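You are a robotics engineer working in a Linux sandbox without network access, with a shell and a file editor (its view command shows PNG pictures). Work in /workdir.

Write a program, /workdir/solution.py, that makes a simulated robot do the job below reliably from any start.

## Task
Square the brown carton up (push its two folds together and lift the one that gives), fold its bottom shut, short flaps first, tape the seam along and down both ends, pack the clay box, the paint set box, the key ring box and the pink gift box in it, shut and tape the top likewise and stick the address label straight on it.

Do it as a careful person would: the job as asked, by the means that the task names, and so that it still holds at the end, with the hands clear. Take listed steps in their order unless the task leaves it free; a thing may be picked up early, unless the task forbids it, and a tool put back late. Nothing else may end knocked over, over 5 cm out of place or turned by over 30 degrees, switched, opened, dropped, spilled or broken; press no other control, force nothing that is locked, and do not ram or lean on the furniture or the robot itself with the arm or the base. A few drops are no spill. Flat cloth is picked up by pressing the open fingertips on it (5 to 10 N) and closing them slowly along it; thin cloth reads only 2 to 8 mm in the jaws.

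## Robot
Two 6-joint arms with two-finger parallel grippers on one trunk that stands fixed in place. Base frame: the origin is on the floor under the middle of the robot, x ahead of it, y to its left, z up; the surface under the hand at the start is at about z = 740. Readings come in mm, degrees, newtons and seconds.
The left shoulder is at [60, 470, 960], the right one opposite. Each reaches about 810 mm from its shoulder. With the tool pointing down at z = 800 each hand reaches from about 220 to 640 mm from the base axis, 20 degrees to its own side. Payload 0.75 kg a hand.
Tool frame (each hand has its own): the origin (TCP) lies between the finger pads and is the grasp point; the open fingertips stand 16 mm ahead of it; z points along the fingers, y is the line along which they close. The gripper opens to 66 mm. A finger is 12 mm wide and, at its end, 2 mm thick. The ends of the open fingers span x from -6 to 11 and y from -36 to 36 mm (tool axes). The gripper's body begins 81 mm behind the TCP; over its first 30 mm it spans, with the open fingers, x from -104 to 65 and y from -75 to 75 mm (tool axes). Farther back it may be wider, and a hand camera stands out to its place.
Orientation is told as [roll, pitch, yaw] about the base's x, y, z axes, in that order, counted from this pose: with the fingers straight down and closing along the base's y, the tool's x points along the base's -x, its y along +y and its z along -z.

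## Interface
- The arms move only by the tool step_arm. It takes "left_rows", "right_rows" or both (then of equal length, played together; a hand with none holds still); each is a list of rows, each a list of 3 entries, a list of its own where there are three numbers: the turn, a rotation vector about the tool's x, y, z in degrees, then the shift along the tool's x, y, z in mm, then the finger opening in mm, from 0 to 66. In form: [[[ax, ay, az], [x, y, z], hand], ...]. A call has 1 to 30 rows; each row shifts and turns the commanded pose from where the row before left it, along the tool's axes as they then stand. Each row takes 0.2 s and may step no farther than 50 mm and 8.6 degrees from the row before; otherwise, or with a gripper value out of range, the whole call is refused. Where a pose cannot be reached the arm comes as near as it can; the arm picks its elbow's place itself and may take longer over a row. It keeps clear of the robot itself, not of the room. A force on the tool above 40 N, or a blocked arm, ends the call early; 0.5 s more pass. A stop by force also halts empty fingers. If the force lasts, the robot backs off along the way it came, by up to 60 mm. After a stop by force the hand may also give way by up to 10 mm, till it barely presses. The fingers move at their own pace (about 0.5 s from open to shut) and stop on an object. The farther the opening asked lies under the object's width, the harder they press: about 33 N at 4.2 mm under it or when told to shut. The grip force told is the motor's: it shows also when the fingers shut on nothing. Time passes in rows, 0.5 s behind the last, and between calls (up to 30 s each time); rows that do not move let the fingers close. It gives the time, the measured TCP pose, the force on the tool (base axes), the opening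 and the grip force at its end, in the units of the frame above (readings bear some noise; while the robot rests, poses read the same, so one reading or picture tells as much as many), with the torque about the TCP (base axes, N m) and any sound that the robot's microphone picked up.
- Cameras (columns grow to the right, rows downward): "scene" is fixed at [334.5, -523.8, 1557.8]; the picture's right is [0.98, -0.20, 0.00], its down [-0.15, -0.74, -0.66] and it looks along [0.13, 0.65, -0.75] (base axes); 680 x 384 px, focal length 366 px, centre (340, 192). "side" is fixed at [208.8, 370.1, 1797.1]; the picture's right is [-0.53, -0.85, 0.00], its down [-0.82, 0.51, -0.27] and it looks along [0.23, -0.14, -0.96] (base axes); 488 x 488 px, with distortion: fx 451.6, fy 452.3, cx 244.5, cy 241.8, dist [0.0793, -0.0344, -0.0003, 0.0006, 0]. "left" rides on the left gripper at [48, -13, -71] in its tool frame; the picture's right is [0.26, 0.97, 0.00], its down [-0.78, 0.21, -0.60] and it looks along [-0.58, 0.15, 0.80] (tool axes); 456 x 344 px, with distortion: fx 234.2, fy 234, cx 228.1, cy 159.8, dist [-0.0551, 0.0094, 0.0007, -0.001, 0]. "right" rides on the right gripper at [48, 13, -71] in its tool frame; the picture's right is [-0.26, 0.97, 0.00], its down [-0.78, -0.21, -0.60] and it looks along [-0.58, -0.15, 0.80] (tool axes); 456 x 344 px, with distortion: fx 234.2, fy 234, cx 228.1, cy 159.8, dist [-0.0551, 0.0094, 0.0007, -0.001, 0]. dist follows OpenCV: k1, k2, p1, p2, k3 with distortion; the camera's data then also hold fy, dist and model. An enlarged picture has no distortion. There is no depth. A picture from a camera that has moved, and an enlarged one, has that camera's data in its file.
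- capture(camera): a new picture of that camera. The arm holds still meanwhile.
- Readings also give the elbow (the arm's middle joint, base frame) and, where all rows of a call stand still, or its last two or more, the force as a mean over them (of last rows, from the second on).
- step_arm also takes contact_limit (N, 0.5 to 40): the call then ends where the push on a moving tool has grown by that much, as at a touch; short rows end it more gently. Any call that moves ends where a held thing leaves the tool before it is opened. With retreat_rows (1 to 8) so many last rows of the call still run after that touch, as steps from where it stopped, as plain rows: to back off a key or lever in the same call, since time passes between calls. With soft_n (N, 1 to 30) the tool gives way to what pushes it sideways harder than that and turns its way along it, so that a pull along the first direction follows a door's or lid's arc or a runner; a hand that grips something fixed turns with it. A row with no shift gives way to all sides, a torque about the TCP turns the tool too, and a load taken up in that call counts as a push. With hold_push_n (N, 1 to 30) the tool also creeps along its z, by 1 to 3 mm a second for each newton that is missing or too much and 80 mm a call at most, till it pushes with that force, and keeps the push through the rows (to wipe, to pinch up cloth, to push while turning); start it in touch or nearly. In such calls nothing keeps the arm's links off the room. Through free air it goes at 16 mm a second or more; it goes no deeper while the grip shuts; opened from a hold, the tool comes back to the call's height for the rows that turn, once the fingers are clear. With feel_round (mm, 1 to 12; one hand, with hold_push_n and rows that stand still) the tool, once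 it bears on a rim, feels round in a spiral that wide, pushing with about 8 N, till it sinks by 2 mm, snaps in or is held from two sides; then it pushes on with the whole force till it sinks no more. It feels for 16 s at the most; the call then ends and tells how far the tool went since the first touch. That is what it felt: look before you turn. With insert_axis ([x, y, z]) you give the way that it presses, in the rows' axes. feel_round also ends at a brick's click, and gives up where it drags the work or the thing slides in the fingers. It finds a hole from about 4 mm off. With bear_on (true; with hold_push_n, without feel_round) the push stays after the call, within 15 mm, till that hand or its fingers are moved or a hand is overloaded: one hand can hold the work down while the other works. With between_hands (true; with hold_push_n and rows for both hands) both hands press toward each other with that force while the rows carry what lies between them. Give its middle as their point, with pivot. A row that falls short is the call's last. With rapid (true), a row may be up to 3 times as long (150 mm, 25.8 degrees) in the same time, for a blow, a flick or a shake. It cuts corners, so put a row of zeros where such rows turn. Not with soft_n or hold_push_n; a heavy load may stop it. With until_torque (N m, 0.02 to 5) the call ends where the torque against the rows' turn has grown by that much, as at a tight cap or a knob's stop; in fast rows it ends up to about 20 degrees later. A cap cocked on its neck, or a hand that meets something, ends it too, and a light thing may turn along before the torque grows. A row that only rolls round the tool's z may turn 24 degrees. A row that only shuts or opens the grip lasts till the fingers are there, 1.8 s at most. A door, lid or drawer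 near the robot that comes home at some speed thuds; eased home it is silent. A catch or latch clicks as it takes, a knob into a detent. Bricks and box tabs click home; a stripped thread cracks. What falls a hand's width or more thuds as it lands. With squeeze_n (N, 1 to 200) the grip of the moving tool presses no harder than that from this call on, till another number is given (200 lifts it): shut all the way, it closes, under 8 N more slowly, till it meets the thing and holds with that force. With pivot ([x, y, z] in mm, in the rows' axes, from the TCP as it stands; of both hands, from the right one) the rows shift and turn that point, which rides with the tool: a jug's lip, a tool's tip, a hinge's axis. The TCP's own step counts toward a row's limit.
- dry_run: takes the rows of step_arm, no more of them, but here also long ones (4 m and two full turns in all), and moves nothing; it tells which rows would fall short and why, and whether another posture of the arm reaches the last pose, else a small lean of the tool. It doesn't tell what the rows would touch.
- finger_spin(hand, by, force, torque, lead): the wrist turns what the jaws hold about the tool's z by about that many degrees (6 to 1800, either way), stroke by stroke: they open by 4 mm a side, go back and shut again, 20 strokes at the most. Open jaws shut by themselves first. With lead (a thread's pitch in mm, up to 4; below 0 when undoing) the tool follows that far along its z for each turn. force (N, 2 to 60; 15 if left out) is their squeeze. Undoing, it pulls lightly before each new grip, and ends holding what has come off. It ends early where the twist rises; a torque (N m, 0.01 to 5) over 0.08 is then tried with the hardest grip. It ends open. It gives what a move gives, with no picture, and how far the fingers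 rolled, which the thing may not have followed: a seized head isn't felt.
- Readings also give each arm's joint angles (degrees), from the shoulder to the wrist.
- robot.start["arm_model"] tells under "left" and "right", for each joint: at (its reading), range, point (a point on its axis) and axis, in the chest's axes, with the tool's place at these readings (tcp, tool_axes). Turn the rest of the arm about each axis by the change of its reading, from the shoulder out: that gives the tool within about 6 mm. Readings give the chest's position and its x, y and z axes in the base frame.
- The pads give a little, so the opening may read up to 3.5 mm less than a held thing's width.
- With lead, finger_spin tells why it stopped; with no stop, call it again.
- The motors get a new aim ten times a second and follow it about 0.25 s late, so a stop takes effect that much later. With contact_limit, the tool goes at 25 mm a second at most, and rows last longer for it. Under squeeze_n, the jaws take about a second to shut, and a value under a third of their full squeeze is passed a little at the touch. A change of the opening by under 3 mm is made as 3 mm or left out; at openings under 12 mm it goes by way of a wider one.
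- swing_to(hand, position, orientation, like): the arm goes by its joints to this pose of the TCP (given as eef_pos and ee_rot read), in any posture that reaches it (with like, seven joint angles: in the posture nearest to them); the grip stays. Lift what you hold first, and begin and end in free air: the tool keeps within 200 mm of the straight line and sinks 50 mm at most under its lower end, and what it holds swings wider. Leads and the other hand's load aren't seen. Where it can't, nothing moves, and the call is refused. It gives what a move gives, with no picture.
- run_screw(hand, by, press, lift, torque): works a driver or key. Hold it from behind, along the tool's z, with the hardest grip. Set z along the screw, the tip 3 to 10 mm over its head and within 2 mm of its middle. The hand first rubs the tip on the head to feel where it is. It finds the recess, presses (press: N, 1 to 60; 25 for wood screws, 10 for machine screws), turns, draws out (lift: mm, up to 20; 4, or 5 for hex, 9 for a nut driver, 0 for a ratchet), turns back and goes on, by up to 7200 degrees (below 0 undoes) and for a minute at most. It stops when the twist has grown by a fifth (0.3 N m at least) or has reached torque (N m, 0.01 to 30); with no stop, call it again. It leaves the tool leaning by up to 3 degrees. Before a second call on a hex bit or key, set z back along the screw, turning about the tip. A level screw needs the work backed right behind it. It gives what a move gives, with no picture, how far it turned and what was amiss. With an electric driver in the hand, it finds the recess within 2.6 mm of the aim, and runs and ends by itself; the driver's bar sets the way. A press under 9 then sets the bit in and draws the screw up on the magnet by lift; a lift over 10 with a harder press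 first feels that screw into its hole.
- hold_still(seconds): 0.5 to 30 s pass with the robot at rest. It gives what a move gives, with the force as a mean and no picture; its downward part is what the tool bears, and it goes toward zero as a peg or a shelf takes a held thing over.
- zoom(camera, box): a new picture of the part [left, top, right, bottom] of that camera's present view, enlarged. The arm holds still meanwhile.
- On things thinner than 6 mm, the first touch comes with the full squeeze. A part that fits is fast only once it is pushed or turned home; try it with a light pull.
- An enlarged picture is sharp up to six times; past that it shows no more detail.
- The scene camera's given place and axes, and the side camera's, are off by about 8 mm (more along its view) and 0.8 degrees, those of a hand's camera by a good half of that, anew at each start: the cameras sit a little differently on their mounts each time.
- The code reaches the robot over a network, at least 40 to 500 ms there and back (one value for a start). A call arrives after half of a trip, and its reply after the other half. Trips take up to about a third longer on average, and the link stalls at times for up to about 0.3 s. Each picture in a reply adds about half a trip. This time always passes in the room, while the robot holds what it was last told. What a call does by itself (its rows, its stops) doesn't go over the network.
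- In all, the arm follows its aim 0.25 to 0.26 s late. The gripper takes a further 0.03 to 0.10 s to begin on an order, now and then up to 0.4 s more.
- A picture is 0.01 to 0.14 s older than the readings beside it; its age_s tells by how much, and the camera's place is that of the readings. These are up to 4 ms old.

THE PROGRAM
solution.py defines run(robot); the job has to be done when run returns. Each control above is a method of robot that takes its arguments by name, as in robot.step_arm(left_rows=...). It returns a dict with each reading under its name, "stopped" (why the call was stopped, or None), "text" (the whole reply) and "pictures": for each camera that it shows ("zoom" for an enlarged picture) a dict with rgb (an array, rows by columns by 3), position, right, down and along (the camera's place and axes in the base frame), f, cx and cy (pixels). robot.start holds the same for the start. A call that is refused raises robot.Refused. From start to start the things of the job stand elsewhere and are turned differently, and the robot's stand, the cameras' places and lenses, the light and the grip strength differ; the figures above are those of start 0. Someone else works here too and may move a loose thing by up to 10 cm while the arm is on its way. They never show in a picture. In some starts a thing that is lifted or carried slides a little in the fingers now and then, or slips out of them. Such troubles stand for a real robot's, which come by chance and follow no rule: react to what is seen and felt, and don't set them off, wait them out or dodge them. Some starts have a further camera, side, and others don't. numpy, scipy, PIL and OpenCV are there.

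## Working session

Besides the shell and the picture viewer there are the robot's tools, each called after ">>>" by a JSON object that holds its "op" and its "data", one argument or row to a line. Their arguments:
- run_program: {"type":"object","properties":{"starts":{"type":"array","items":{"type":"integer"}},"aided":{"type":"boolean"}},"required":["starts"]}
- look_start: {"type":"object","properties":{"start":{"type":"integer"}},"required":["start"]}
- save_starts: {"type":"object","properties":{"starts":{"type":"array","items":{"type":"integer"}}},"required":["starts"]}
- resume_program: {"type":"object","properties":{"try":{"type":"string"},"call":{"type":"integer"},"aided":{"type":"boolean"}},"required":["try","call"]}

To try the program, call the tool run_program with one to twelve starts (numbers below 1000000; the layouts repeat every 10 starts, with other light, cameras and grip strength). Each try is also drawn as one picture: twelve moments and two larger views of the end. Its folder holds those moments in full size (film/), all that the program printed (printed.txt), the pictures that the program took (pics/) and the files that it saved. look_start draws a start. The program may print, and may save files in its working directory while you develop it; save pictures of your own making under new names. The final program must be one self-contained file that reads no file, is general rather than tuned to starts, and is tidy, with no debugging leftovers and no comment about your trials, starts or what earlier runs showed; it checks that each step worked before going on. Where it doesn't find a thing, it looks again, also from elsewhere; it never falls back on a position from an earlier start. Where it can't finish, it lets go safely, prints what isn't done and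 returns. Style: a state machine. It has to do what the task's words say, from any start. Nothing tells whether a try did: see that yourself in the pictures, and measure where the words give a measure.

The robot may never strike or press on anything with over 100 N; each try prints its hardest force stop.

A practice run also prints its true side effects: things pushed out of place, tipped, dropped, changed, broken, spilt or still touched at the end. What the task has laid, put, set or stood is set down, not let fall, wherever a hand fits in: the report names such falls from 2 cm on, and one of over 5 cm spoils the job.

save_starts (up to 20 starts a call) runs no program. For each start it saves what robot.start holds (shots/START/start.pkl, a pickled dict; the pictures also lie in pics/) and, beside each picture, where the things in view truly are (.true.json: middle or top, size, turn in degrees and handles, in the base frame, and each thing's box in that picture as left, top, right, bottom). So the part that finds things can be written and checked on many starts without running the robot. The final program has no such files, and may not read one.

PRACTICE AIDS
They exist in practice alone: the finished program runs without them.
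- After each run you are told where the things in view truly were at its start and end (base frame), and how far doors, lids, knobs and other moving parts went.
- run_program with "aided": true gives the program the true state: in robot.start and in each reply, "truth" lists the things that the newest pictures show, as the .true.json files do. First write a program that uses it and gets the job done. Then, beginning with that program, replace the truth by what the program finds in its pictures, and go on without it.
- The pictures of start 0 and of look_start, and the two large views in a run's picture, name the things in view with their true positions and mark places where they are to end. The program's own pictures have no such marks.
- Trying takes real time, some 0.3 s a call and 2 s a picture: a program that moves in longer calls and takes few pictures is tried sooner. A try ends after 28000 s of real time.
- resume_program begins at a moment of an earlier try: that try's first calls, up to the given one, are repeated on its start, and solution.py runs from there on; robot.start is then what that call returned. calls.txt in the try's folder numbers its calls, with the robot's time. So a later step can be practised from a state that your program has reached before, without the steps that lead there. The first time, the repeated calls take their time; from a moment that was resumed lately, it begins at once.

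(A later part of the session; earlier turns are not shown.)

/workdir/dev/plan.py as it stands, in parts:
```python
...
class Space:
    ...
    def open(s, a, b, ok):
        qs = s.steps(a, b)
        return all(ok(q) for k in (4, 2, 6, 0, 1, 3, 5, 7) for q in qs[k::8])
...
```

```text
truly, at the start (base frame, mm): brown carton middle [380.0, 100.0, 742.0], turned -90.0 degrees; clay box middle [383.0, 292.0, 765.0], turned 176.0 degrees; brown carton inside top [335.0, 100.0, 818.0], turned -90.0 degrees; paint set box middle [392.0, 372.0, 763.0], turned 169.0 degrees; key ring box middle [402.0, 451.0, 761.0], turned 179.0 degrees; pink gift box middle [412.0, 531.0, 767.0], turned 166.0 degrees; address label middle [419.0, -250.0, 815.0], turned -90.0 degrees; order ware board middle [402.0, 411.0, 744.0], turned 173.0 degrees; brown carton back bottom flap middle [291.0, -50.0, 751.0], turned to 0.0 degrees (shut 90.0, open 0.0); brown carton back wall middle [380.0, -50.0, 751.0], turned to 178.0 degrees (shut 90.0, open 0.0); brown carton front bottom flap middle [291.0, 100.0, 742.0], turned to 0.0 degrees (shut 90.0, open 0.0); brown carton left bottom flap middle [295.0, 135.0, 748.0], turned to 0.0 degrees (shut 90.0, open 0.0); brown carton left wall middle [380.0, 135.0, 748.0], turned to 2.0 degrees (shut 90.0, open 0.0); door lever middle [39.0, 671.0, 1021.0], turned to -0.0 degrees (shut 0.0, open 40.0); brown carton back top flap middle [469.0, -50.0, 751.0], turned to 0.0 degrees (shut 90.0, open 0.0); brown carton front top flap middle [469.0, 100.0, 742.0], turned to 0.0 degrees (shut 90.0, open 0.0)
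truly, at the end (base frame, mm): brown carton middle [363.0, -91.0, 792.0], turned 140.0 degrees; clay box middle [436.0, -4.0, 763.0], turned 138.0 degrees; brown carton inside top [413.0, -33.0, 748.0], turned 140.0 degrees; paint set box middle [389.0, -54.0, 761.0], turned 138.0 degrees; key ring box middle [396.0, -50.0, 787.0], turned 141.0 degrees; pink gift box middle [427.0, -6.0, 797.0], turned 142.0 degrees; address label middle [403.0, -44.0, 845.0], turned -131.0 degrees; brown carton front top flap middle [388.0, -62.0, 843.0], turned to 90.4 degrees (shut 90.0, open 0.0); brown carton back top flap middle [433.0, 1.0, 843.0], turned to 90.7 degrees (shut 90.0, open 0.0); brown carton left top flap middle [466.0, -79.0, 833.0], turned to 99.8 degrees (shut 90.0, open 0.0); brown carton right top flap middle [354.0, 19.0, 830.0], turned to 103.3 degrees (shut 90.0, open 0.0); brown carton left wall middle [496.0, -102.0, 792.0], turned to 87.5 degrees (shut 90.0, open 0.0); brown carton back wall middle [457.0, 30.0, 792.0], turned to 92.5 degrees (shut 90.0, open 0.0); brown carton right wall middle [325.0, 41.0, 792.0], turned to 87.5 degrees (shut 90.0, open 0.0); brown carton front bottom flap middle [388.0, -62.0, 742.0], turned to 90.0 degrees (shut 90.0, open 0.0); brown carton left bottom flap middle [466.0, -79.0, 745.0], turned to 89.7 degrees (shut 90.0, open 0.0)
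truly, parts that move: brown carton back bottom flap turns from 90 (shut) to 0 (open) degrees: 0 at the start, -4.1 to 90.8 on the way, 90 at the end; brown carton back wall turns from 90 (shut) to 0 (open) degrees: 178 at the start, 80 to 178 on the way, 92.5 at the end; brown carton front bottom flap turns from 90 (shut) to 0 (open) degrees: 0 at the start, -1.5 to 90.9 on the way, 90 at the end; brown carton left bottom flap turns from 90 (shut) to 0 (open) degrees: 0 at the start, -0.7 to 172 on the way, 89.7 at the end; brown carton left wall turns from 90 (shut) to 0 (open) degrees: 2 at the start, 2 to 100 on the way, 87.5 at the end; door lever turns from 0 (shut) to 40 (open) degrees: -0 at the start, -0 to -0 on the way, -0 at the end; brown carton back top flap turns from 90 (shut) to 0 (open) degrees: 0 at the start, -113.6 to 90.8 on the way, 90.7 at the end; brown carton front top flap turns from 90 (shut) to 0 (open) degrees: 0 at the start, -120.3 to 90.6 on the way, 90.4 at the end
All done.

start 159: the program ran to its end; ended at 1276 s after 558 calls; force stops 0; side effects: none; picture: runs/129_start159/film.png
truly, at the start (base frame, mm): brown carton middle [430.0, 100.0, 742.0], turned -90.0 degrees; clay box middle [344.0, 476.0, 765.0], turned 67.0 degrees; brown carton inside top [385.0, 100.0, 818.0], turned -90.0 degrees; paint set box middle [415.0, 441.0, 763.0], turned 60.0 degrees; key ring box middle [487.0, 406.0, 761.0], turned 70.0 degrees; pink gift box middle [559.0, 371.0, 767.0], turned 57.0 degrees; address label middle [469.0, -250.0, 815.0], turned -90.0 degrees; order ware board middle [449.0, 419.0, 744.0], turned 64.0 degrees; brown carton back bottom flap middle [341.0, -50.0, 751.0], turned to 0.0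 degrees (shut 90.0, open 0.0); brown carton back wall middle [430.0, -50.0, 751.0], turned to 178.0 degrees (shut 90.0, open 0.0); brown carton front bottom flap middle [341.0, 100.0, 742.0], turned to 0.0 degrees (shut 90.0, open 0.0); brown carton left bottom flap middle [345.0, 135.0, 748.0], turned to 0.0 degrees (shut 90.0, open 0.0); brown carton left wall middle [430.0, 135.0, 748.0], turned to 2.0 degrees (shut 90.0, open 0.0); carton leaflet middle [755.0, 350.0, 873.0], turned -90.0 degrees; brown carton back top flap middle [519.0, -50.0, 751.0], turned to 0.0 degrees (shut 90.0, open 0.0); brown carton left top flap middle [515.0, 135.0, 748.0], turned to 0.0 degrees (shut 90.0, open 0.0)
truly, at the end (base frame, mm): brown carton middle [372.0, -91.0, 792.0], turned 140.0 degrees; clay box middle [440.0, -6.0, 763.0], turned -40.0 degrees; brown carton inside top [422.0, -33.0, 748.0], turned 140.0 degrees; paint set box middle [400.0, -58.0, 761.0], turned -40.0 degrees; key ring box middle [404.0, -53.0, 787.0], turned 139.0 degrees; pink gift box middle [431.0, -5.0, 797.0], turned 50.0 degrees; address label middle [412.0, -47.0, 845.0], turned -130.0 degrees; brown carton front top flap middle [397.0, -62.0, 843.0], turned to 90.4 degrees (shut 90.0, open 0.0); brown carton back top flap middle [442.0, 1.0, 843.0], turned to 90.5 degrees (shut 90.0, open 0.0); brown carton left top flap middle [475.0, -80.0, 832.0], turned to 100.2 degrees (shut 90.0, open 0.0); brown carton right top flap middle [364.0, 19.0, 832.0], turned to 100.2 degrees (shut 90.0, open 0.0); brown carton left wall middle [505.0, -103.0, 792.0], turned to 87.5 degrees (shut 90.0, open 0.0); brown carton back wall middle [467.0, 30.0, 792.0], turned to 92.5 degrees (shut 90.0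, open 0.0); brown carton right wall middle [334.0, 42.0, 792.0], turned to 87.5 degrees (shut 90.0, open 0.0); brown carton front bottom flap middle [397.0, -62.0, 742.0], turned to 90.0 degrees (shut 90.0, open 0.0); brown carton left bottom flap middle [475.0, -79.0, 745.0], turned to 89.7 degrees (shut 90.0, open 0.0)
truly, parts that move: brown carton back bottom flap turns from 90 (shut) to 0 (open) degrees: 0 at the start, -4.2 to 90.7 on the way, 90 at the end; brown carton back wall turns from 90 (shut) to 0 (open) degrees: 178 at the start, 70.9 to 178 on the way, 92.5 at the end; brown carton front bottom flap turns from 90 (shut) to 0 (open) degrees: 0 at the start, 0 to 90.7 on the way, 90 at the end; brown carton left bottom flap turns from 90 (shut) to 0 (open) degrees: 0 at the start, -0.1 to 172 on the way, 89.7 at the end; brown carton left wall turns from 90 (shut) to 0 (open) degrees: 2 at the start, 2 to 109.1 on the way, 87.5 at the end; brown carton back top flap turns from 90 (shut) to 0 (open) degrees: 0 at the start, -112 to 90.6 on the way, 90.5 at the end; brown carton left top flap turns from 90 (shut) to 0 (open) degrees: 0 at the start, 0 to 172 on the way, 100.2 at the end; door lever turns from 0 (shut) to 40 (open) degrees: -0 at the start, -0 to -0 on the way, -0 at the end
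All done.

start 160: the program ran to its end; ended at 1291 s after 561 calls; force stops 0; side effects: none; picture: runs/129_start160/film.png
truly, at the start (base frame, mm): brown carton middle [430.0, 100.0, 742.0], turned -90.0 degrees; clay box middle [522.0, 544.0, 765.0], turned 9.0 degrees; brown carton inside top [385.0, 100.0, 818.0], turned -90.0 degrees; paint set box middle [530.0, 464.0, 763.0], turned 2.0 degrees; key ring box middle [538.0, 385.0, 761.0], turned 12.0 degrees; pink gift box middle [545.0, 305.0, 767.0], turned -1.0 degrees; address label middle [469.0, -250.0, 815.0], turned -90.0 degrees; red tape gun middle [455.0, -405.0, 769.0], turned 0.0 degrees; brown carton left bottom flap middle [345.0, 135.0, 748.0], turned to 0.0 degrees (shut 90.0, open 0.0); brown carton left wall middle [430.0, 135.0, 748.0], turned to 2.0 degrees (shut 90.0, open 0.0); order ware board middle [529.0, 424.0, 744.0], turned 6.0 degrees; brown carton front bottom flap middle [341.0, 100.0, 742.0], turned to 0.0 degrees (shut 90.0, open 0.0); brown carton left top flap middle [515.0, 135.0, 748.0], turned to 0.0 degrees (shut 90.0, open 0.0); orange t-shirt middle [694.0, -658.0, 772.0], its own corners (two of the hem, then the upper outer ends) [[690.0, -579.0, 741.0], [698.0, -651.0, 741.0], [596.0, -707.0, 741.0], [771.0, -603.0, 741.0]], the middle of its top edge [672.0, -742.0, 745.0], 21% lying open; brown carton front top flap middle [519.0, 100.0, 742.0], turned to 0.0 degrees (shut 90.0, open 0.0); label feeder middle [495.0, -250.0, 777.0], turned -90.0 degrees
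truly, at the end (base frame, mm): brown carton middle [374.0, -88.0, 792.0], turned 140.0 degrees; clay box middle [440.0, 2.0, 763.0], turned -42.0 degrees; brown carton inside top [424.0, -29.0, 748.0], turned 140.0 degrees; paint set box middle [402.0, -51.0, 761.0], turned -40.0 degrees; key ring box middle [403.0, -45.0, 787.0], turned -40.0 degrees; pink gift box middle [437.0, -3.0, 797.0], turned -41.0 degrees; address label middle [413.0, -45.0, 845.0], turned -130.0 degrees; brown carton front top flap middle [399.0, -59.0, 843.0], turned to 90.4 degrees (shut 90.0, open 0.0); brown carton back top flap middle [443.0, 4.0, 843.0], turned to 90.5 degrees (shut 90.0, open 0.0); brown carton left top flap middle [477.0, -76.0, 833.0], turned to 100.0 degrees (shut 90.0, open 0.0); brown carton right top flap middle [365.0, 21.0, 832.0], turned to 100.4 degrees (shut 90.0, open 0.0); brown carton left wall middle [507.0, -99.0, 792.0], turned to 87.5 degrees (shut 90.0, open 0.0); brown carton back wall middle [468.0, 34.0, 792.0], turned to 92.5 degrees (shut 90.0, open 0.0); brown carton front bottom flap middle [399.0, -59.0, 742.0], turned to 90.0 degrees (shut 90.0, open 0.0); brown carton right wall middle [335.0, 44.0, 792.0], turned to 87.5 degrees (shut 90.0, open 0.0); brown carton left bottom flap middle [477.0, -76.0, 745.0], turned to 89.7 degrees (shut 90.0, open 0.0)
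truly, parts that move: brown carton left bottom flap turns from 90 (shut) to 0 (open) degrees: 0 at the start, -0.6 to 172 on the way, 89.7 at the end; brown carton left wall turns from 90 (shut) to 0 (open) degrees: 2 at the start, 2 to 103.6 on the way, 87.5 at the end; brown carton front bottom flap turns from 90 (shut) to 0 (open) degrees: 0 at the start, -1.5 to 90.8 on the way, 90 at the end; brown carton left top flap turns from 90 (shut) to 0 (open) degrees: 0 at the start, 0 to 172 on the way, 100 at the end; brown carton front top flap turns from 90 (shut) to 0 (open) degrees: 0 at the start, -120 to 90.6 on the way, 90.4 at the end; brown carton back bottom flap turns from 90 (shut) to 0 (open) degrees: 0 at the start, -3.2 to 90.7 on the way, 90 at the end; brown carton back wall turns from 90 (shut) to 0 (open) degrees: 178 at the start, 76.4 to 178 on the way, 92.5 at the end; brown carton back top flap turns from 90 (shut) to 0 (open) degrees: 0 at the start, -112.8 to 90.7 on the way, 90.5 at the end
All done.

start 163: the program ran to its end; ended at 1141 s after 578 calls; force stops 0; side effects: none; picture: runs/129_start163/film.png
truly, at the start (base frame, mm): brown carton middle [460.0, 106.0, 742.0], turned -106.0 degrees; clay box middle [466.0, 301.0, 765.0], turned -167.0 degrees; brown carton inside top [417.0, 118.0, 818.0], turned -106.0 degrees; paint set box middle [453.0, 380.0, 763.0], turned -174.0 degrees; key ring box middle [439.0, 458.0, 761.0], turned -164.0 degrees; pink gift box middle [425.0, 537.0, 767.0], turned -177.0 degrees; address label middle [423.0, -260.0, 815.0], turned -94.0 degrees; brown carton back bottom flap middle [334.0, -15.0, 751.0], turned to 0.0 degrees (shut 90.0, open 0.0); brown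 carton right bottom flap middle [328.0, -50.0, 744.0], turned to -0.0 degrees (shut 90.0, open 0.0); brown carton back wall middle [420.0, -39.0, 751.0], turned to 178.0 degrees (shut 90.0, open 0.0); brown carton right wall middle [410.0, -73.0, 744.0], turned to 2.0 degrees (shut 90.0, open 0.0); brown carton back top flap middle [505.0, -63.0, 751.0], turned to 0.0 degrees (shut 90.0, open 0.0); brown carton right top flap middle [492.0, -95.0, 744.0], turned to -0.0 degrees (shut 90.0, open 0.0); brown carton front bottom flap middle [374.0, 129.0, 742.0], turned to 0.0 degrees (shut 90.0, open 0.0); brown carton left bottom flap middle [387.0, 162.0, 748.0], turned to 0.0 degrees (shut 90.0, open 0.0); order ware board middle [450.0, 420.0, 744.0], turned -170.0 degrees
truly, at the end (base frame, mm): brown carton middle [373.0, -104.0, 792.0], turned 141.0 degrees; clay box middle [447.0, -17.0, 763.0], turned 138.0 degrees; brown carton inside top [422.0, -44.0, 748.0], turned 141.0 degrees; paint set box middle [404.0, -70.0, 761.0], turned 140.0 degrees; key ring box middle [402.0, -64.0, 787.0], turned 141.0 degrees; address label middle [411.0, -62.0, 845.0], turned -128.0 degrees; brown carton front top flap middle [397.0, -74.0, 843.0], turned to 90.4 degrees (shut 90.0, open 0.0); brown carton back top flap middle [441.0, -10.0, 843.0], turned to 90.6 degrees (shut 90.0, open 0.0); brown carton left top flap middle [476.0, -91.0, 831.0], turned to 101.6 degrees (shut 90.0, open 0.0); brown carton right top flap middle [362.0, 6.0, 831.0], turned to 101.9 degrees (shut 90.0, open 0.0); brown carton left wall middle [506.0, -113.0, 792.0], turned to 87.4 degrees (shut 90.0, open 0.0); brown carton back wall middle [465.0, 19.0, 792.0], turned to 92.6 degrees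 (shut 90.0, open 0.0); brown carton front bottom flap middle [397.0, -74.0, 742.0], turned to 90.0 degrees (shut 90.0, open 0.0); brown carton left bottom flap middle [475.0, -90.0, 745.0], turned to 89.7 degrees (shut 90.0, open 0.0); brown carton right wall middle [333.0, 29.0, 792.0], turned to 87.4 degrees (shut 90.0, open 0.0); brown carton back bottom flap middle [441.0, -10.0, 742.0], turned to 90.0 degrees (shut 90.0, open 0.0)
truly, parts that move: brown carton back bottom flap turns from 90 (shut) to 0 (open) degrees: 0 at the start, -3.4 to 90.8 on the way, 90 at the end; brown carton right bottom flap turns from 90 (shut) to 0 (open) degrees: -0 at the start, -0.7 to 172 on the way, 89.7 at the end; brown carton back wall turns from 90 (shut) to 0 (open) degrees: 178 at the start, 70.4 to 178 on the way, 92.6 at the end; brown carton right wall turns from 90 (shut) to 0 (open) degrees: 2 at the start, 2 to 109.6 on the way, 87.4 at the end; brown carton back top flap turns from 90 (shut) to 0 (open) degrees: 0 at the start, -110.2 to 90.7 on the way, 90.6 at the end; brown carton right top flap turns from 90 (shut) to 0 (open) degrees: -0 at the start, -0 to 172 on the way, 101.9 at the end; brown carton front bottom flap turns from 90 (shut) to 0 (open) degrees: 0 at the start, -4.3 to 90.9 on the way, 90 at the end; brown carton left bottom flap turns from 90 (shut) to 0 (open) degrees: 0 at the start, -1.6 to 172 on the way, 89.7 at the end
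All done.
```

```bash
cat /tmp/verify.py; cd /workdir; for s in 150 151 152 153 154 155 156 157 158 159 160 163; do echo "== $s"; cat runs/129_start$s/printed.txt; done; python3 /tmp/verify.py 129 150,151,152,153,154,155; cp pics/m.png pics/m_a.png; python3 /tmp/verify.py 129 156,157,158,159,160,163; cp pics/m.png pics/m_b.png
```

```text
import sys,glob,cv2,numpy as np,json,os
run=sys.argv[1]; starts=sys.argv[2].split(',')
def crop(f,pt,size,out=250,down=None):
    j=json.load(open(f[:-3]+'json')); im=cv2.imread(f)
    R=np.array([j['right'],j['down'],j['along']]); p=np.array(j['position'])
    K=np.array([[j['f'],0,j['cx']],[0,j.get('fy',j['f']),j['cy']],[0,0,1]])
    z=np.array(pt)-p; d=np.linalg.norm(z); z/=d
    dn=np.array([0,0,-1.]) if down is None else np.array(down,float)
    x=np.cross(dn,z); x/=np.linalg.norm(x); y=np.cross(z,x)
    K2=np.array([[out*d/size,0,out/2],[0,out*d/size,out/2],[0,0,1]])
    m=cv2.initUndistortRectifyMap(K,np.array(j.get('dist',[0]*5),float),np.array([x,y,z])@R.T,K2,(out,out),cv2.CV_32FC1)
    im=cv2.remap(im,*m,cv2.INTER_CUBIC); g=150/max(40,np.percentile(im,75)); im=(im*min(2,max(1,g))).clip(0,255).astype(np.uint8)
    cv2.putText(im,os.path.basename(f)[:-4],(3,out-5),0,.4,(0,255,255),1); return im
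rows=[]
for st in starts:
    d=f'/workdir/runs/{run}_start{st}'
    F=sorted(glob.glob(d+'/pics/*.png'),key=lambda f:int(os.path.basename(f).split('_')[0]))
    k=[os.path.basename(f).split('_')[1][0] for f in F]; s=''.join(k)
    J=[json.load(open(f[:-3]+'json')) for f in F]
    def aim(i,z):
        p=np.array(J[i]['position']); a=np.array(J[i]['along']); a=a*np.cos(.227)-np.array(J[i]['down'])*np.sin(.227); return p+a*(z-p[2])/a[2], (z-p[2])/a[2]
    # end views: a left then a right picture after zooms, both about 270 mm from the carton's top
    ends={0:None,1:None}
    for i in range(20,len(F)-1):
        if s[i-1:i+2]=='zlr':
            for e,z in ((0,910),(1,835)):
                if all(abs(J[n]['position'][2]-z-191)<30 for n in (i,i+1)): ends[e]=i
    ims=[]
    for e,z in ((0,910),(1,835)):
        i=ends[e]
        for n in (i,i+1):
            pt=aim(n,z)[0]; p=np.array(J[n]['position']); h=(pt-p)*(1,1,0); h/=np.linalg.norm(h)
            ims.append(crop(F[n],pt+h*25,300))
    # last packing view: the last lone left picture before the top is taped
    lone=[i for i in range(ends[0],ends[1]) if s[i-2:i+2] in('lzll','zzll') and abs(J[i]['position'][2]-1215)<30]
    i=lone[-1]; ims.append(crop(F[i],aim(i,871)[0]-(0,0,60),330))
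    i=len(s)-1-s[::-1].index('l'); ims.append(crop(F[i],(415,-33+35*(int(st)%10==5),845),290,down=(.63,.78,0)))
    cv2.putText(ims[0],st,(5,22),0,.7,(0,255,255),2); rows.append(np.hstack(ims))
cv2.imwrite('/workdir/pics/m.png',np.vstack(rows))
== 150
All done.
== 151
All done.
== 152
All done.
== 153
All done.
== 154
All done.
== 155
All done.
== 156
All done.
== 157
All done.
== 158
All done.
== 159
All done.
== 160
All done.
== 163
All done.
```

View /workdir/pics/m_a.png

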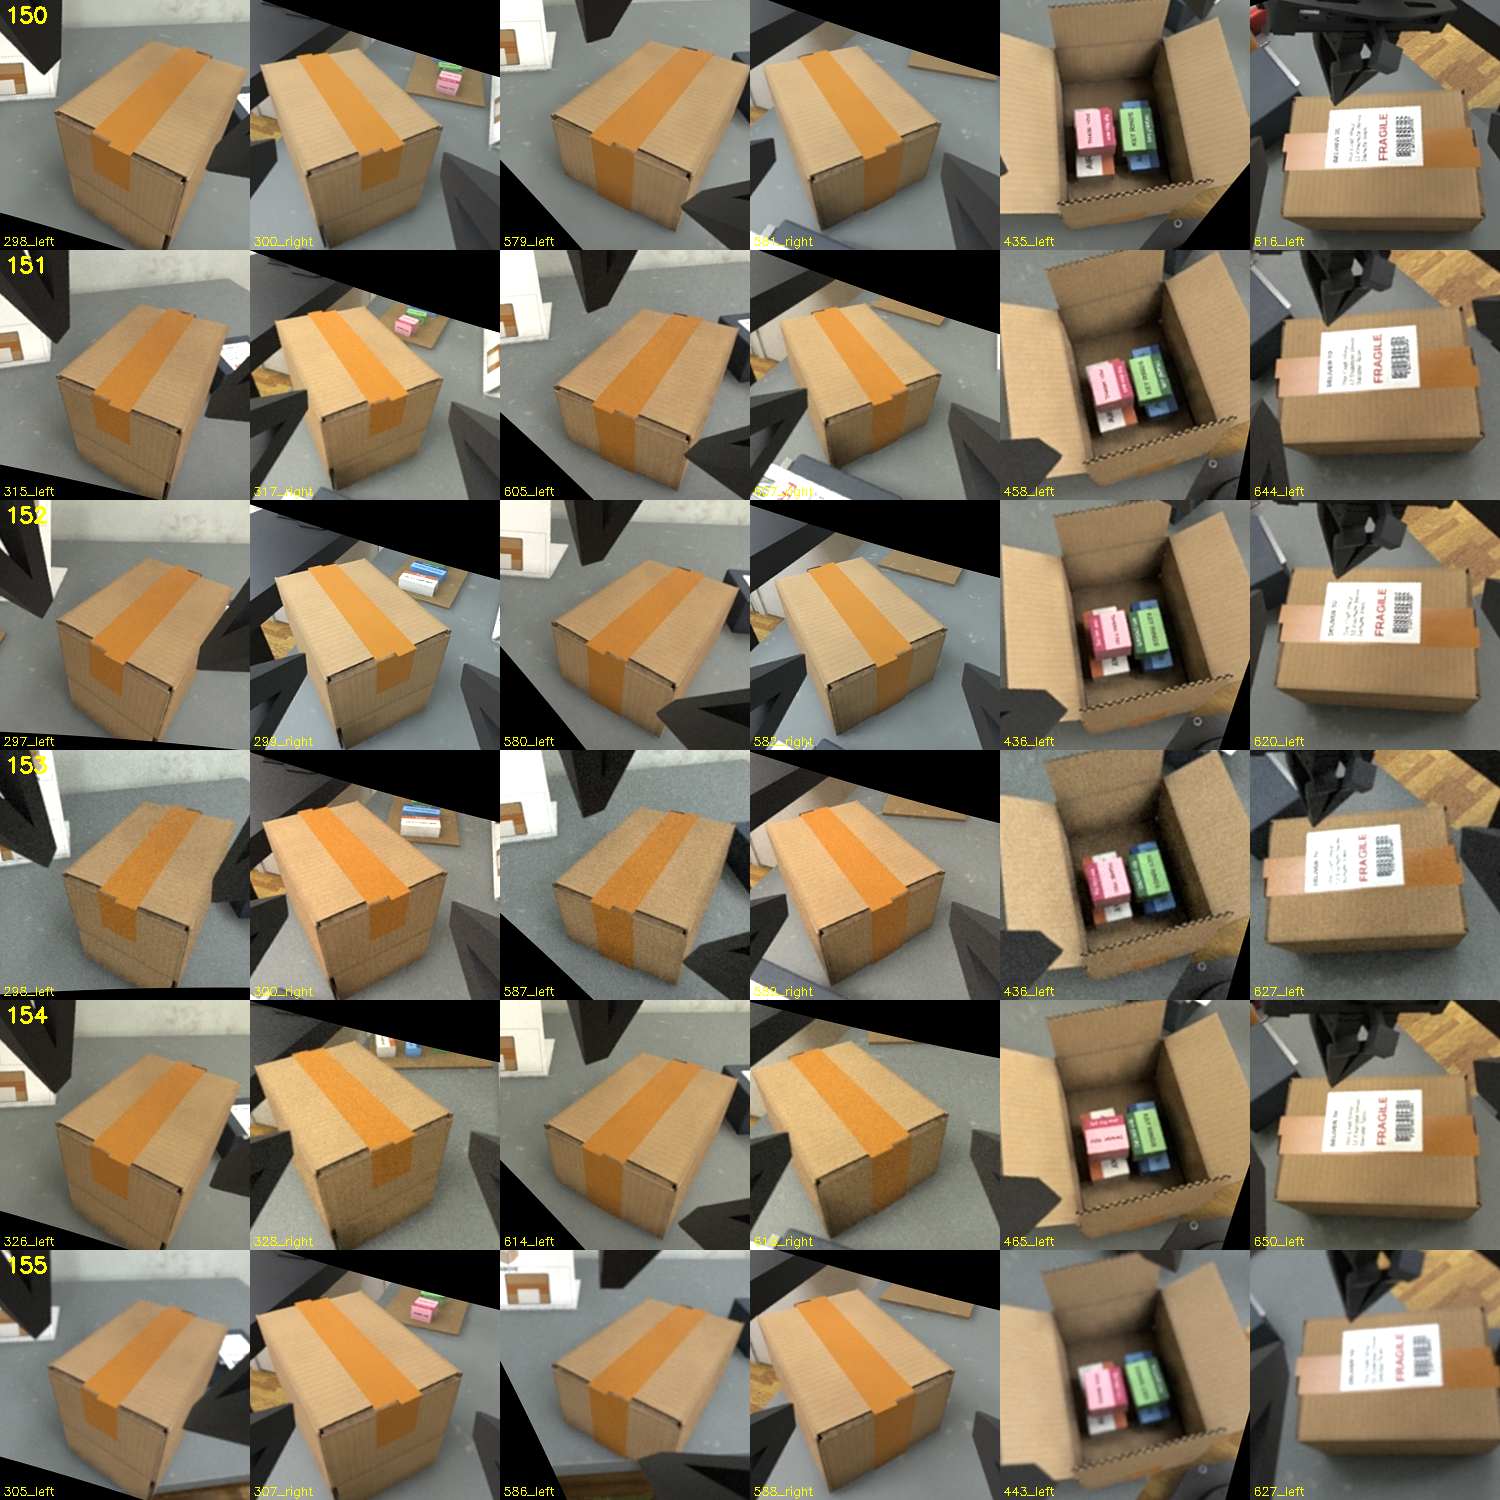

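View /workdir/pics/m_b.png

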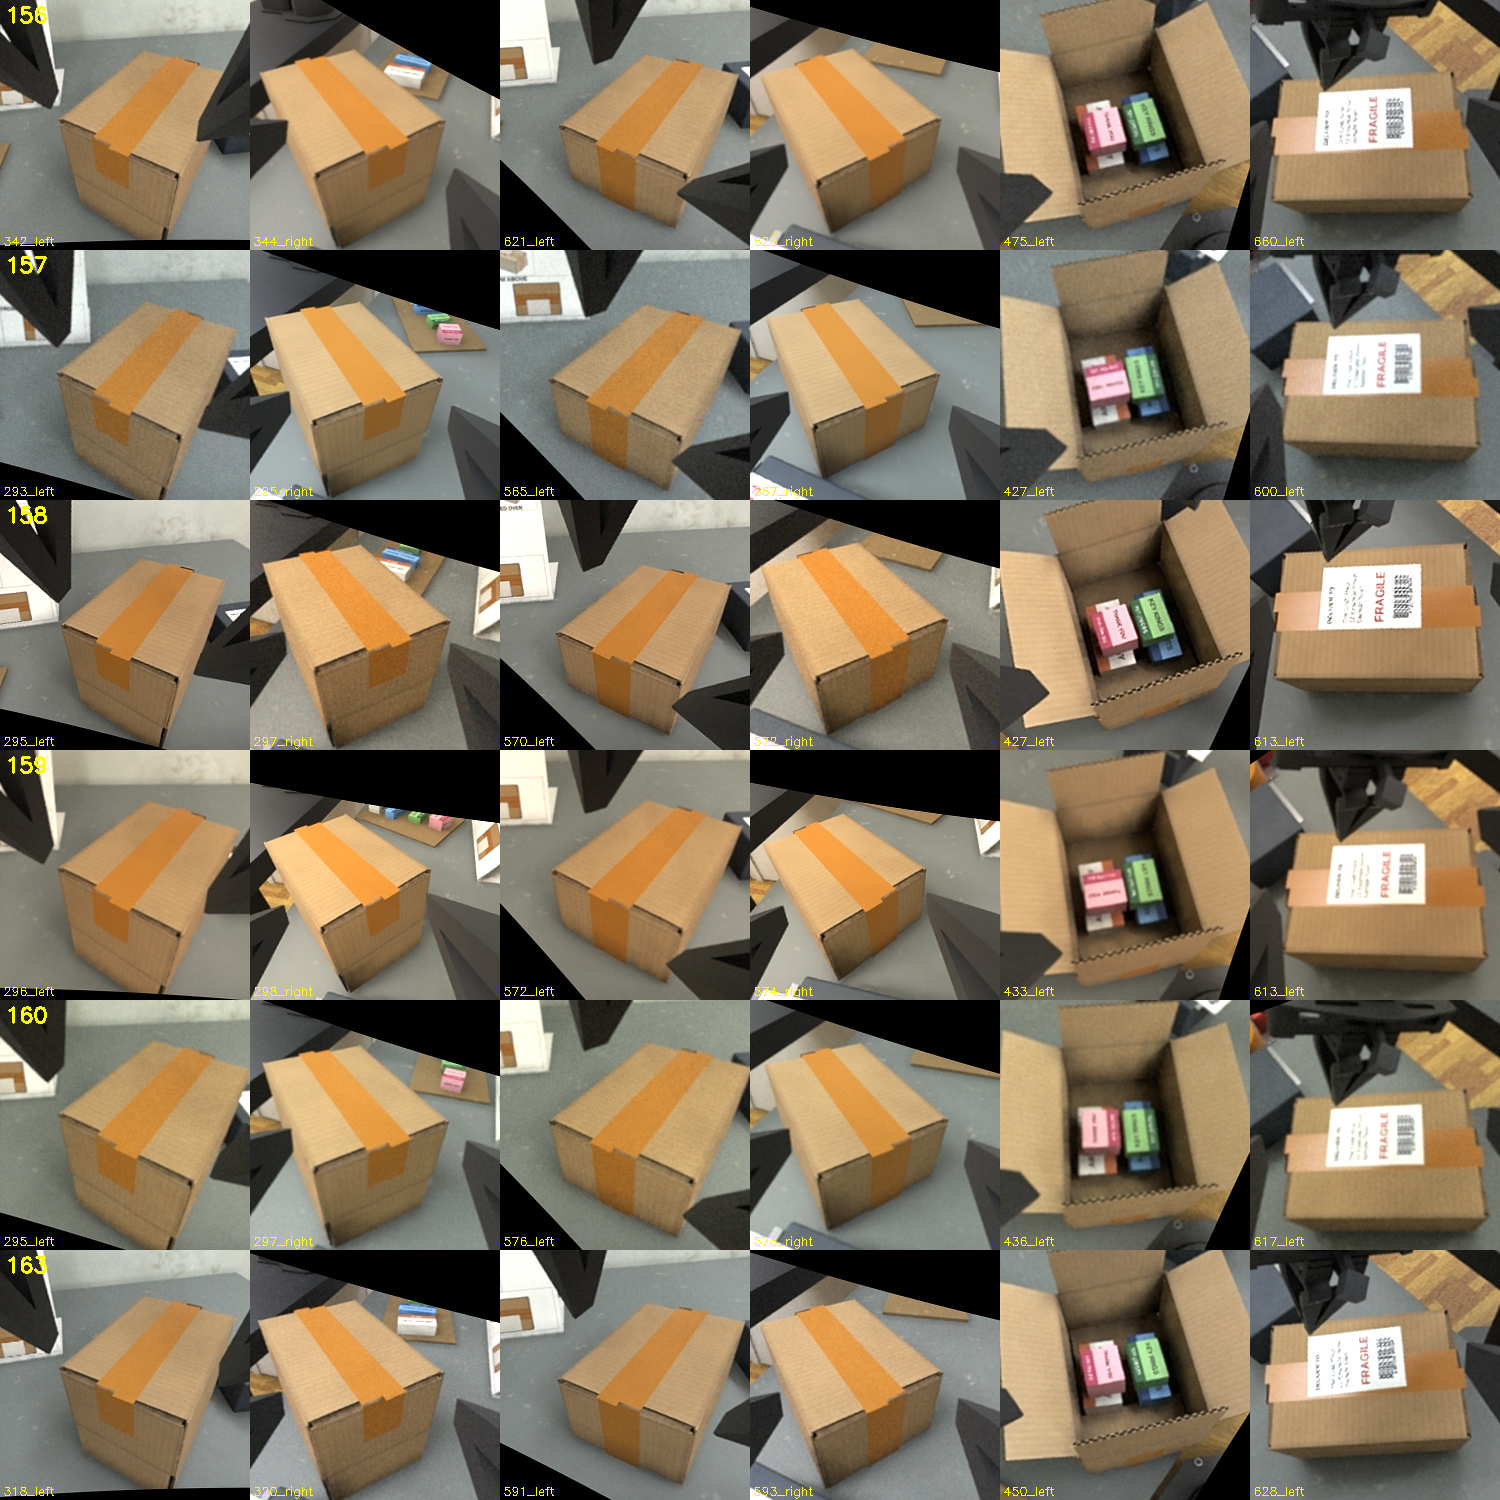

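View /workdir/runs/129_start156/film.png

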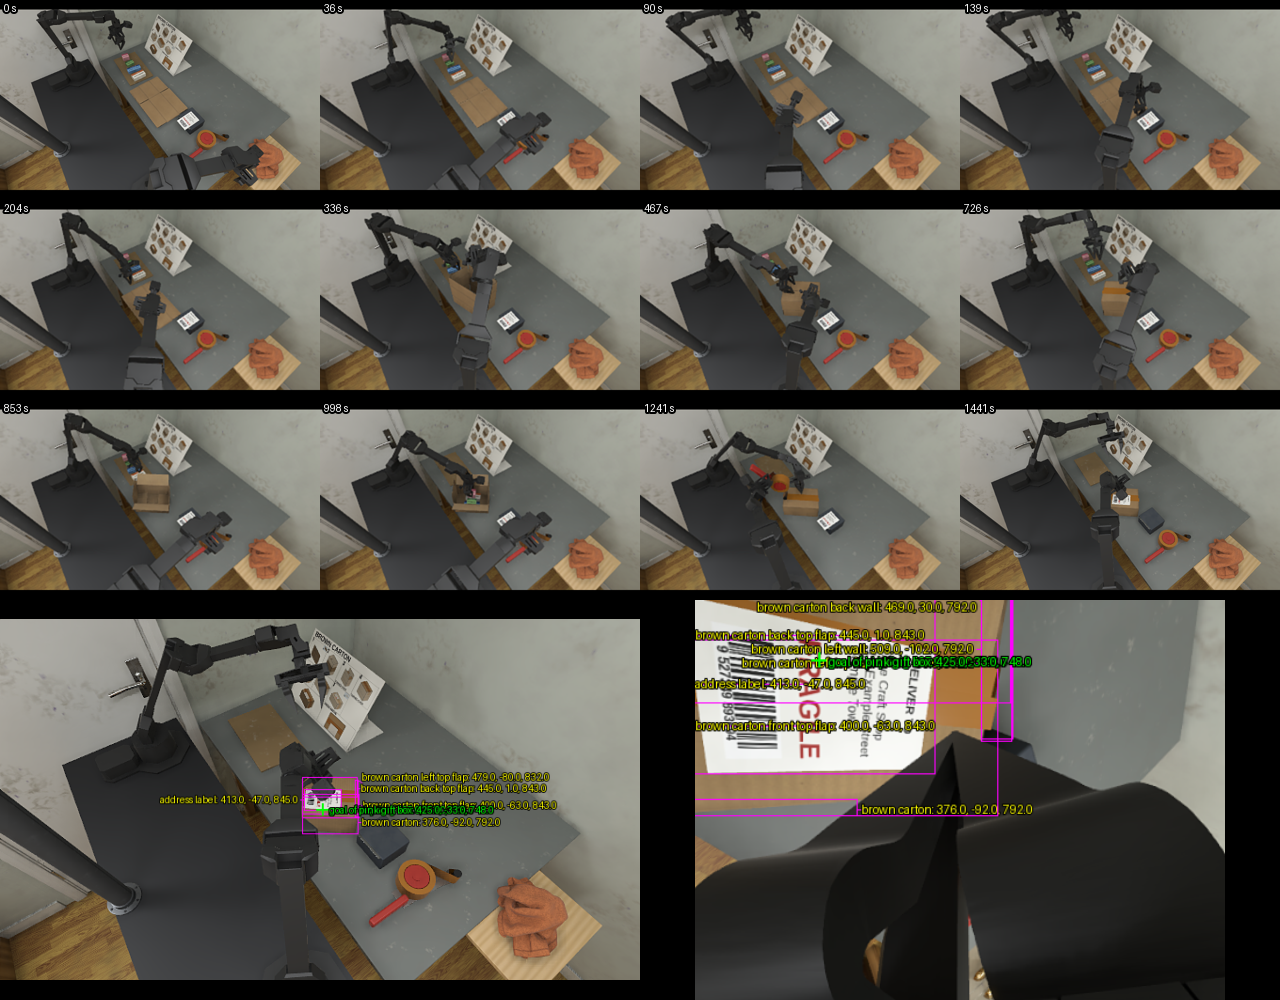

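```bash
cd /workdir; ls runs/129_start156; head -c 1500 runs/129_start156/calls.txt; echo; for s in 150 151 152 153 154 155 156 157 158 159 160 163; do echo -n "$s: "; grep -ci "stop\|refus\|slip\|left the\|thud" runs/129_start$s/calls.txt; done; cat dev/src/z_run.py; sed -n 1,110p dev/src/g_job.py
```

```text
calls.txt
film
film.png
pics
printed.txt
solution.py
1 1.1 s swing_to
2 2.7 s step_arm
3 3.9 s swing_to
4 6.2 s step_arm
5 6.6 s capture
6 7.4 s capture
7 8.5 s zoom
8 9.2 s zoom
9 15.7 s step_arm
10 16.2 s capture
11 19.7 s step_arm
12 20.2 s capture
13 24.7 s step_arm
14 25.2 s capture
15 29.9 s step_arm
16 30.4 s capture
17 35.8 s step_arm
18 36.3 s capture
19 38.7 s step_arm
20 39.4 s capture
21 41.6 s step_arm
22 42.2 s capture
23 48.8 s step_arm
24 49.4 s capture
25 51.6 s step_arm
26 52.2 s capture
27 58.1 s step_arm
28 64.1 s step_arm
29 64.7 s capture
30 68.2 s step_arm
31 68.6 s capture
32 73.0 s step_arm
33 73.5 s capture
34 78.0 s step_arm
35 78.5 s capture
36 84.2 s step_arm
37 84.7 s capture
38 87.2 s step_arm
39 87.7 s capture
40 89.9 s step_arm
41 90.4 s capture
42 97.2 s step_arm
43 97.6 s capture
44 99.8 s step_arm
45 100.5 s capture
46 106.6 s step_arm
47 111.7 s swing_to
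48 114.2 s step_arm
49 114.6 s capture
50 116.8 s step_arm
51 117.3 s capture
52 119.8 s step_arm
53 120.3 s capture
54 129.9 s step_arm
55 131.1 s swing_to
56 133.0 s step_arm
57 133.5 s capture
58 136.2 s step_arm
59 136.7 s capture
60 139.1 s step_arm
61 139.6 s capture
62 145.6 s step_arm
63 148.4 s step_arm
64 148.8 s capture
65 152.3 s step_arm
66 152.8 s capture
67 153.5 s zoom
68 154.3 s zoom
69 162.1 s step_arm
70 164.4 s step_arm
71 167.2 s step_arm
72 171.2 s step_arm
73 173.9 s step_arm
74 176.5 s step_arm
75 177.0 s capture
76 179.7 s step_arm
77 180.3 s capture
78 181.0 s zoom
79 181.7 s zoom
80 189.2 s step_arm
81 189.8 s capt
150: 0
151: 0
152: 0
153: 0
154: 0
155: 0
156: 0
157: 0
158: 0
159: 0
160: 0
163: 0
def run(robot):
    Job(robot).run()
# -------------------------------------------------------------------------------------------------------------- the job

GOALS = SQUARED, BOTTOM, PACKED, TOP, LABELLED = ('square the carton up', 'shut and tape its bottom', 'pack the boxes',
                                                  'shut and tape its top', 'stick the label on')
CARTON = 'carton'
BOXES = (CLAY, PAINT, KEYS, GIFT)
SLOTS = {CLAY: (34, 7, 8), PAINT: (-33, 7, -8), GIFT: (32, 39, 0), KEYS: (-28, 35, 0)}  # aside, floor, the hand's tilt
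FIRST_FOLD_PUSH, FOLD_PUSH = 9.5, 3  # at which a long flap gives
WALL_PUSH = 5.6  # with which the tape is pressed on to the end walls
GIVING = (0, .5, 2, 4.5, 7.5), (0, 2.7, 8.7, 16.3, 23.5)  # how far the gun prises the jaws open, and turns in them
LABEL_ASIDE = -18  # from the seam
SIGHTS = ((120, 40, 90), (180, 40, 120), (200, 40, -120), (60, 55, 30), (100, 40, -90), (140, 40, -60),
          (140, 40, -30), (80, 40, 90), (80, 40, 120))  # bearing, slope and spin of the left camera in calibrating


def check(condition, complaint):
    if not condition:
        raise Trouble(complaint)


class Job(Rig):
    """Each state does one step, checks it and returns the next state."""

    def __init__(self, robot):
        super().__init__(robot)
        self.carton = None
        self.or_else = ()  # how the carton lies if it has not been stood up
        self.place = {}  # of the things: x, y, heading, height
        self.tries = 0  # how often the present step has failed
        self.drags = 0  # how often in a row the flat carton has been dragged
        self.aside = 0  # how far from the middle of the folds the hands take the flat carton
        self.table_error = np.zeros(2)  # how much too high each hand takes the table to be
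        self.front = None  # the table reaches at least this near to the robot
        self.home = None  # where the tape gun belongs
        self.grasp = None  # of the tape gun, while it is held
        self.snug = None  # the jaws' opening while the gun hangs straight
        self.taped = set()  # the carton's stances in which the gun has been over it
        self.label_error = None  # how far the label in the hand is shifted and turned
        self.resumption = None  # the state to go on with after a mishap
        self.unpacked = list(BOXES)
        self.colours_inside = dict.fromkeys(BOXES, 0)  # the area of each box's colour that shows inside the carton
        self.done = set()
        self.state = self.calibrate

    # ---- knowing where things are

    def expect(self, carton, *or_else):
        self.carton, self.or_else = carton, or_else
        self.obstacles[CARTON] = carton.block

    def note(self, name, x):
        self.place[name] = x
        self.obstacles[name] = room_taken(name, x)

    def find(self, name, side, near, reach, views=(), distance=330):
        """Find a thing in the views given; look again from other sides until it is plain to see."""
        views = list(views)
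        for bearing, slope in ((180, 85), (200, 55), (140, 60), (250, 65), (100, 70), (None, None)):
            if views:
                result = locate(views, name, near, reach)
                enough = np.interp(len(views), (2, 6), (.6, .45))
                if result.share > enough and result.count > 45 and result.doubt[:2].max() < 2:
                    return self.note(name, result.x)
                if result.share > .4:
                    near = result.x
            if slope:
                views += self.look(side, vec(*near[:2], KINDS[name].height), bearing * -MIRROR[side], slope, distance)
        raise Trouble(f'the {name} is not to be seen')

    def see_carton(self, *others, sides=SIDES):
        """Measure the carton, which is as expected or like one of the others, though perhaps shifted."""
        guesses, views = (self.carton, *others, *self.or_else), []
        middle = self.carton.block.centre + Z * self.carton.block.half[2] / 2
        for bearing, slope, enough in ((125, 62, .53), (170, 50, .47), (85, 50, .42)):
            for side in sides:
                views += self.look(side, middle, bearing * -MIRROR[side], slope, 390)
            views += self.close_ups(middle, 520)
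            results = {stance: locate_carton(views, [guess for guess in guesses if guess.stance == stance])
                       for stance in {guess.stance for guess in guesses}}
            stance = max(results, key=lambda stance: results[stance].share + .05 * (stance == self.carton.stance))
            result = results[stance]
            if result.share > enough and result.doubt[:2].max() < 2:
                self.expect(Carton(stance, *result.x))
                return self.carton
        raise Trouble('the carton is not to be seen')

    # ---- getting ready

    def calibrate(self):
        """Learn the errors of the arms and the cameras from many views of the flat carton."""
        self.obstacles = {'things': Block((500, 0, TABLE + 40), (500, 1300, 90))}
        self.park(*SIDES)
        views = [self.picture(name) for name in self.fixed]
        ahead = (SHOULDER[LEFT] + SHOULDER[RIGHT]) / 2 + vec(370, 100, 0)
        x = search(views, lying_carton, [vec(*ahead[:2], a, 2) for a in range(60, 121, 6)], kraft, 160, 13)
        x = fit(views, lying_carton, x, (30, 30, 8, .01), kraft, (20, 12, 8, 6)).x
        middle = Carton(LYING, *x).block.centre
        views = self.close_ups(middle, 520)
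        for side in SIDES:
            m = -MIRROR[side]
            for bearing, slope, spin in SIGHTS:
                try:
                    self.go(side, self.viewpoint(side, middle + Y * 15 * m, bearing * m, slope, spin * m, 400))
                except Unreachable:
                    continue
                views.append(self.picture(side))
            self.park(side)
        result = self.fit_errors(views, x)
        check(result.share > .75, 'the pictures of the flat carton do not agree')
        self.expect(Carton(LYING, *result.x[:3], 2))
```

```bash
cd /workdir; python3 - <<'E'
import difflib,glob,os
def seq(s):
    L=[l.split() for l in open(f'runs/129_start{s}/calls.txt')]
    m={'step_arm':'m','swing_to':'w','capture':'c','zoom':'z','hold_still':'h','dry_run':'d'}
    return ''.join(m.get(l[3],'?') for l in L),[float(l[1]) for l in L]
ref,_=seq(157)
print('ref',len(ref)); 
for i in range(0,len(ref),100): print(i,ref[i:i+100])
for s in (150,151,152,153,154,155,156,158,159,160,163):
    q,t=seq(s)
    out=[]
    for op,a,b,c,d in difflib.SequenceMatcher(None,ref,q,autojunk=False).get_opcodes():
        if (d-c)-(b-a)>=6: out.append(f'ref{a}: +{(d-c)-(b-a)} calls {c}-{d} t={t[c]:.0f} {q[c:d]}')
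    print(s,len(q),q.count('h'),out)
E
sed -n '/def run(self)/,$p' dev/src/g_job.py
```

```text
ref 549
0 wmwmcczzmcmcmcmcmcmcmcmcmcmmcmcmcmcmcmcmcmcmcmwmcmcmcmwmcmcmcmmcmczzmmmmmmcmczzmmmmmmmmmmmmmmmmmmcmc
100 zzmmmmmmmmmmcmczzmmmmmmcmczzmmmmmmmcmczzmmmmmmmmczzmmmmcmmmmmmmmmmwmcmmmmmmmmmmmmmmmmmmmmmmmmmmmcmmm
200 cmmmmmmmmmmmmmmmmmmmmmmmmmmmmmmmmmwmmmmmmmcmcmczzzzmcmcmcmczzmmwmmmmmmmmmmmcmwmczzmmmmmmmcmczzmmcmmc
300 mmmmmmmmmmczzmcmmcmmcmmmmmmmmmmmczzmcmmcmmcmmmmmmmmmmmczzmcmmcmmcmmmmmmmmmmmczzmcmcmczzmmmmmmmcmczzm
400 mmmmmmmmczzmmmmcmmmmmmmmwmcmmmmmmmmmmmmmmmmmmmmmmmmmmmmmcmmmcmmmmmmmmmmmmmmmmmmmmmmmmmmmmmmmmmwmmmmm
500 mmcmcmczzzzmcmcmcmczzmcmwmmmmmmmmmmmmczzmmmmmmczz
150 564 0 ['ref201: +6 calls 200-206 t=406 mmmmmm', 'ref494: +6 calls 501-507 t=955 mmmmmm']
151 591 0 ['ref134: +11 calls 134-145 t=300 cmczzmmmmmm', 'ref201: +9 calls 213-222 t=480 mmmmmmmmm', 'ref365: +26 calls 368-394 t=785 mmmmmmmmmmmmczzmcmmcmcmmcm', 'ref461: +8 calls 491-499 t=1037 mmmmmmmm']
152 569 0 ['ref461: +6 calls 470-476 t=945 mmmmmm']
153 571 0 ['ref321: +24 calls 323-347 t=741 mmmmmmmmmmczzmcmmcmcmmcm', 'ref461: +13 calls 466-479 t=1036 mmmmmmmmmmmmm']
154 597 0 ['ref134: +22 calls 134-156 t=278 cmczzmmmmmmcmczzmmmmmm', 'ref201: +7 calls 225-232 t=469 mmmmmmm', 'ref461: +12 calls 496-508 t=976 mmmmmmmmmmmm']
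155 578 0 ['ref73: +6 calls 73-79 t=140 mcmczz', 'ref234: +8 calls 240-248 t=477 mmmmmmmm', 'ref461: +6 calls 478-484 t=910 mmmmmm']
156 603 0 ['ref80: +6 calls 80-86 t=190 cmczzm', 'ref106: +22 calls 112-134 t=281 mmmmmmcmczzmmmmmmcmczz', 'ref196: +7 calls 224-231 t=561 mmmmmmm', 'ref201: +7 calls 236-243 t=597 mmmmmmm', 'ref461: +6 calls 505-511 t=1221 mmmmmm']
158 562 0 ['ref461: +6 calls 460-466 t=911 mmmmmm']
159 558 0 []
160 561 0 ['ref366: +24 calls 346-370 t=817 mmmmmmmmmmmczzmcmmcmcmmc']
163 578 0 ['ref95: +13 calls 95-108 t=197 cmczzmmmmmmmm', 'ref106: +7 calls 119-126 t=256 mmcmczz']
    def run(self):
        """Go from state to state. After a mishap, recover and go back; give up on a step that keeps failing."""
        back_to = {self.square: self.slide, self.stand_up: self.true_up, self.crease: self.true_up,
                   self.flip: self.spread, self.take_box: self.inspect_box, self.put_box: self.inspect_box,
                   self.see_label: self.fetch_label, self.lay_label: self.press_label}
        back_to.update(dict.fromkeys((self.realign, self.fetch_gun, self.tape_first_end, self.tape_seam,
                                      self.tape_last_end, self.return_gun, self.inspect_tape), self.shut))
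        visits, failures = Counter(), Counter()
        while self.state:
            state, step = self.state, (self.state, len(self.done), len(self.unpacked))
            visits[step] += 1
            self.tries = failures[step]
            if self.tries > 6 or visits[step] > 20:
                self.let_go()
                break
            try:
                self.state = state()
            except Trouble as trouble:
                print(f'{state.__name__}: {trouble}')
                failures[step] += 1
                if state != self.recover:
                    self.resumption = back_to.get(state, state)
                self.state = self.recover
        undone = [goal for goal in GOALS if goal not in self.done]
        print('Not done: ' + '; '.join(undone) if undone else 'All done.')
```

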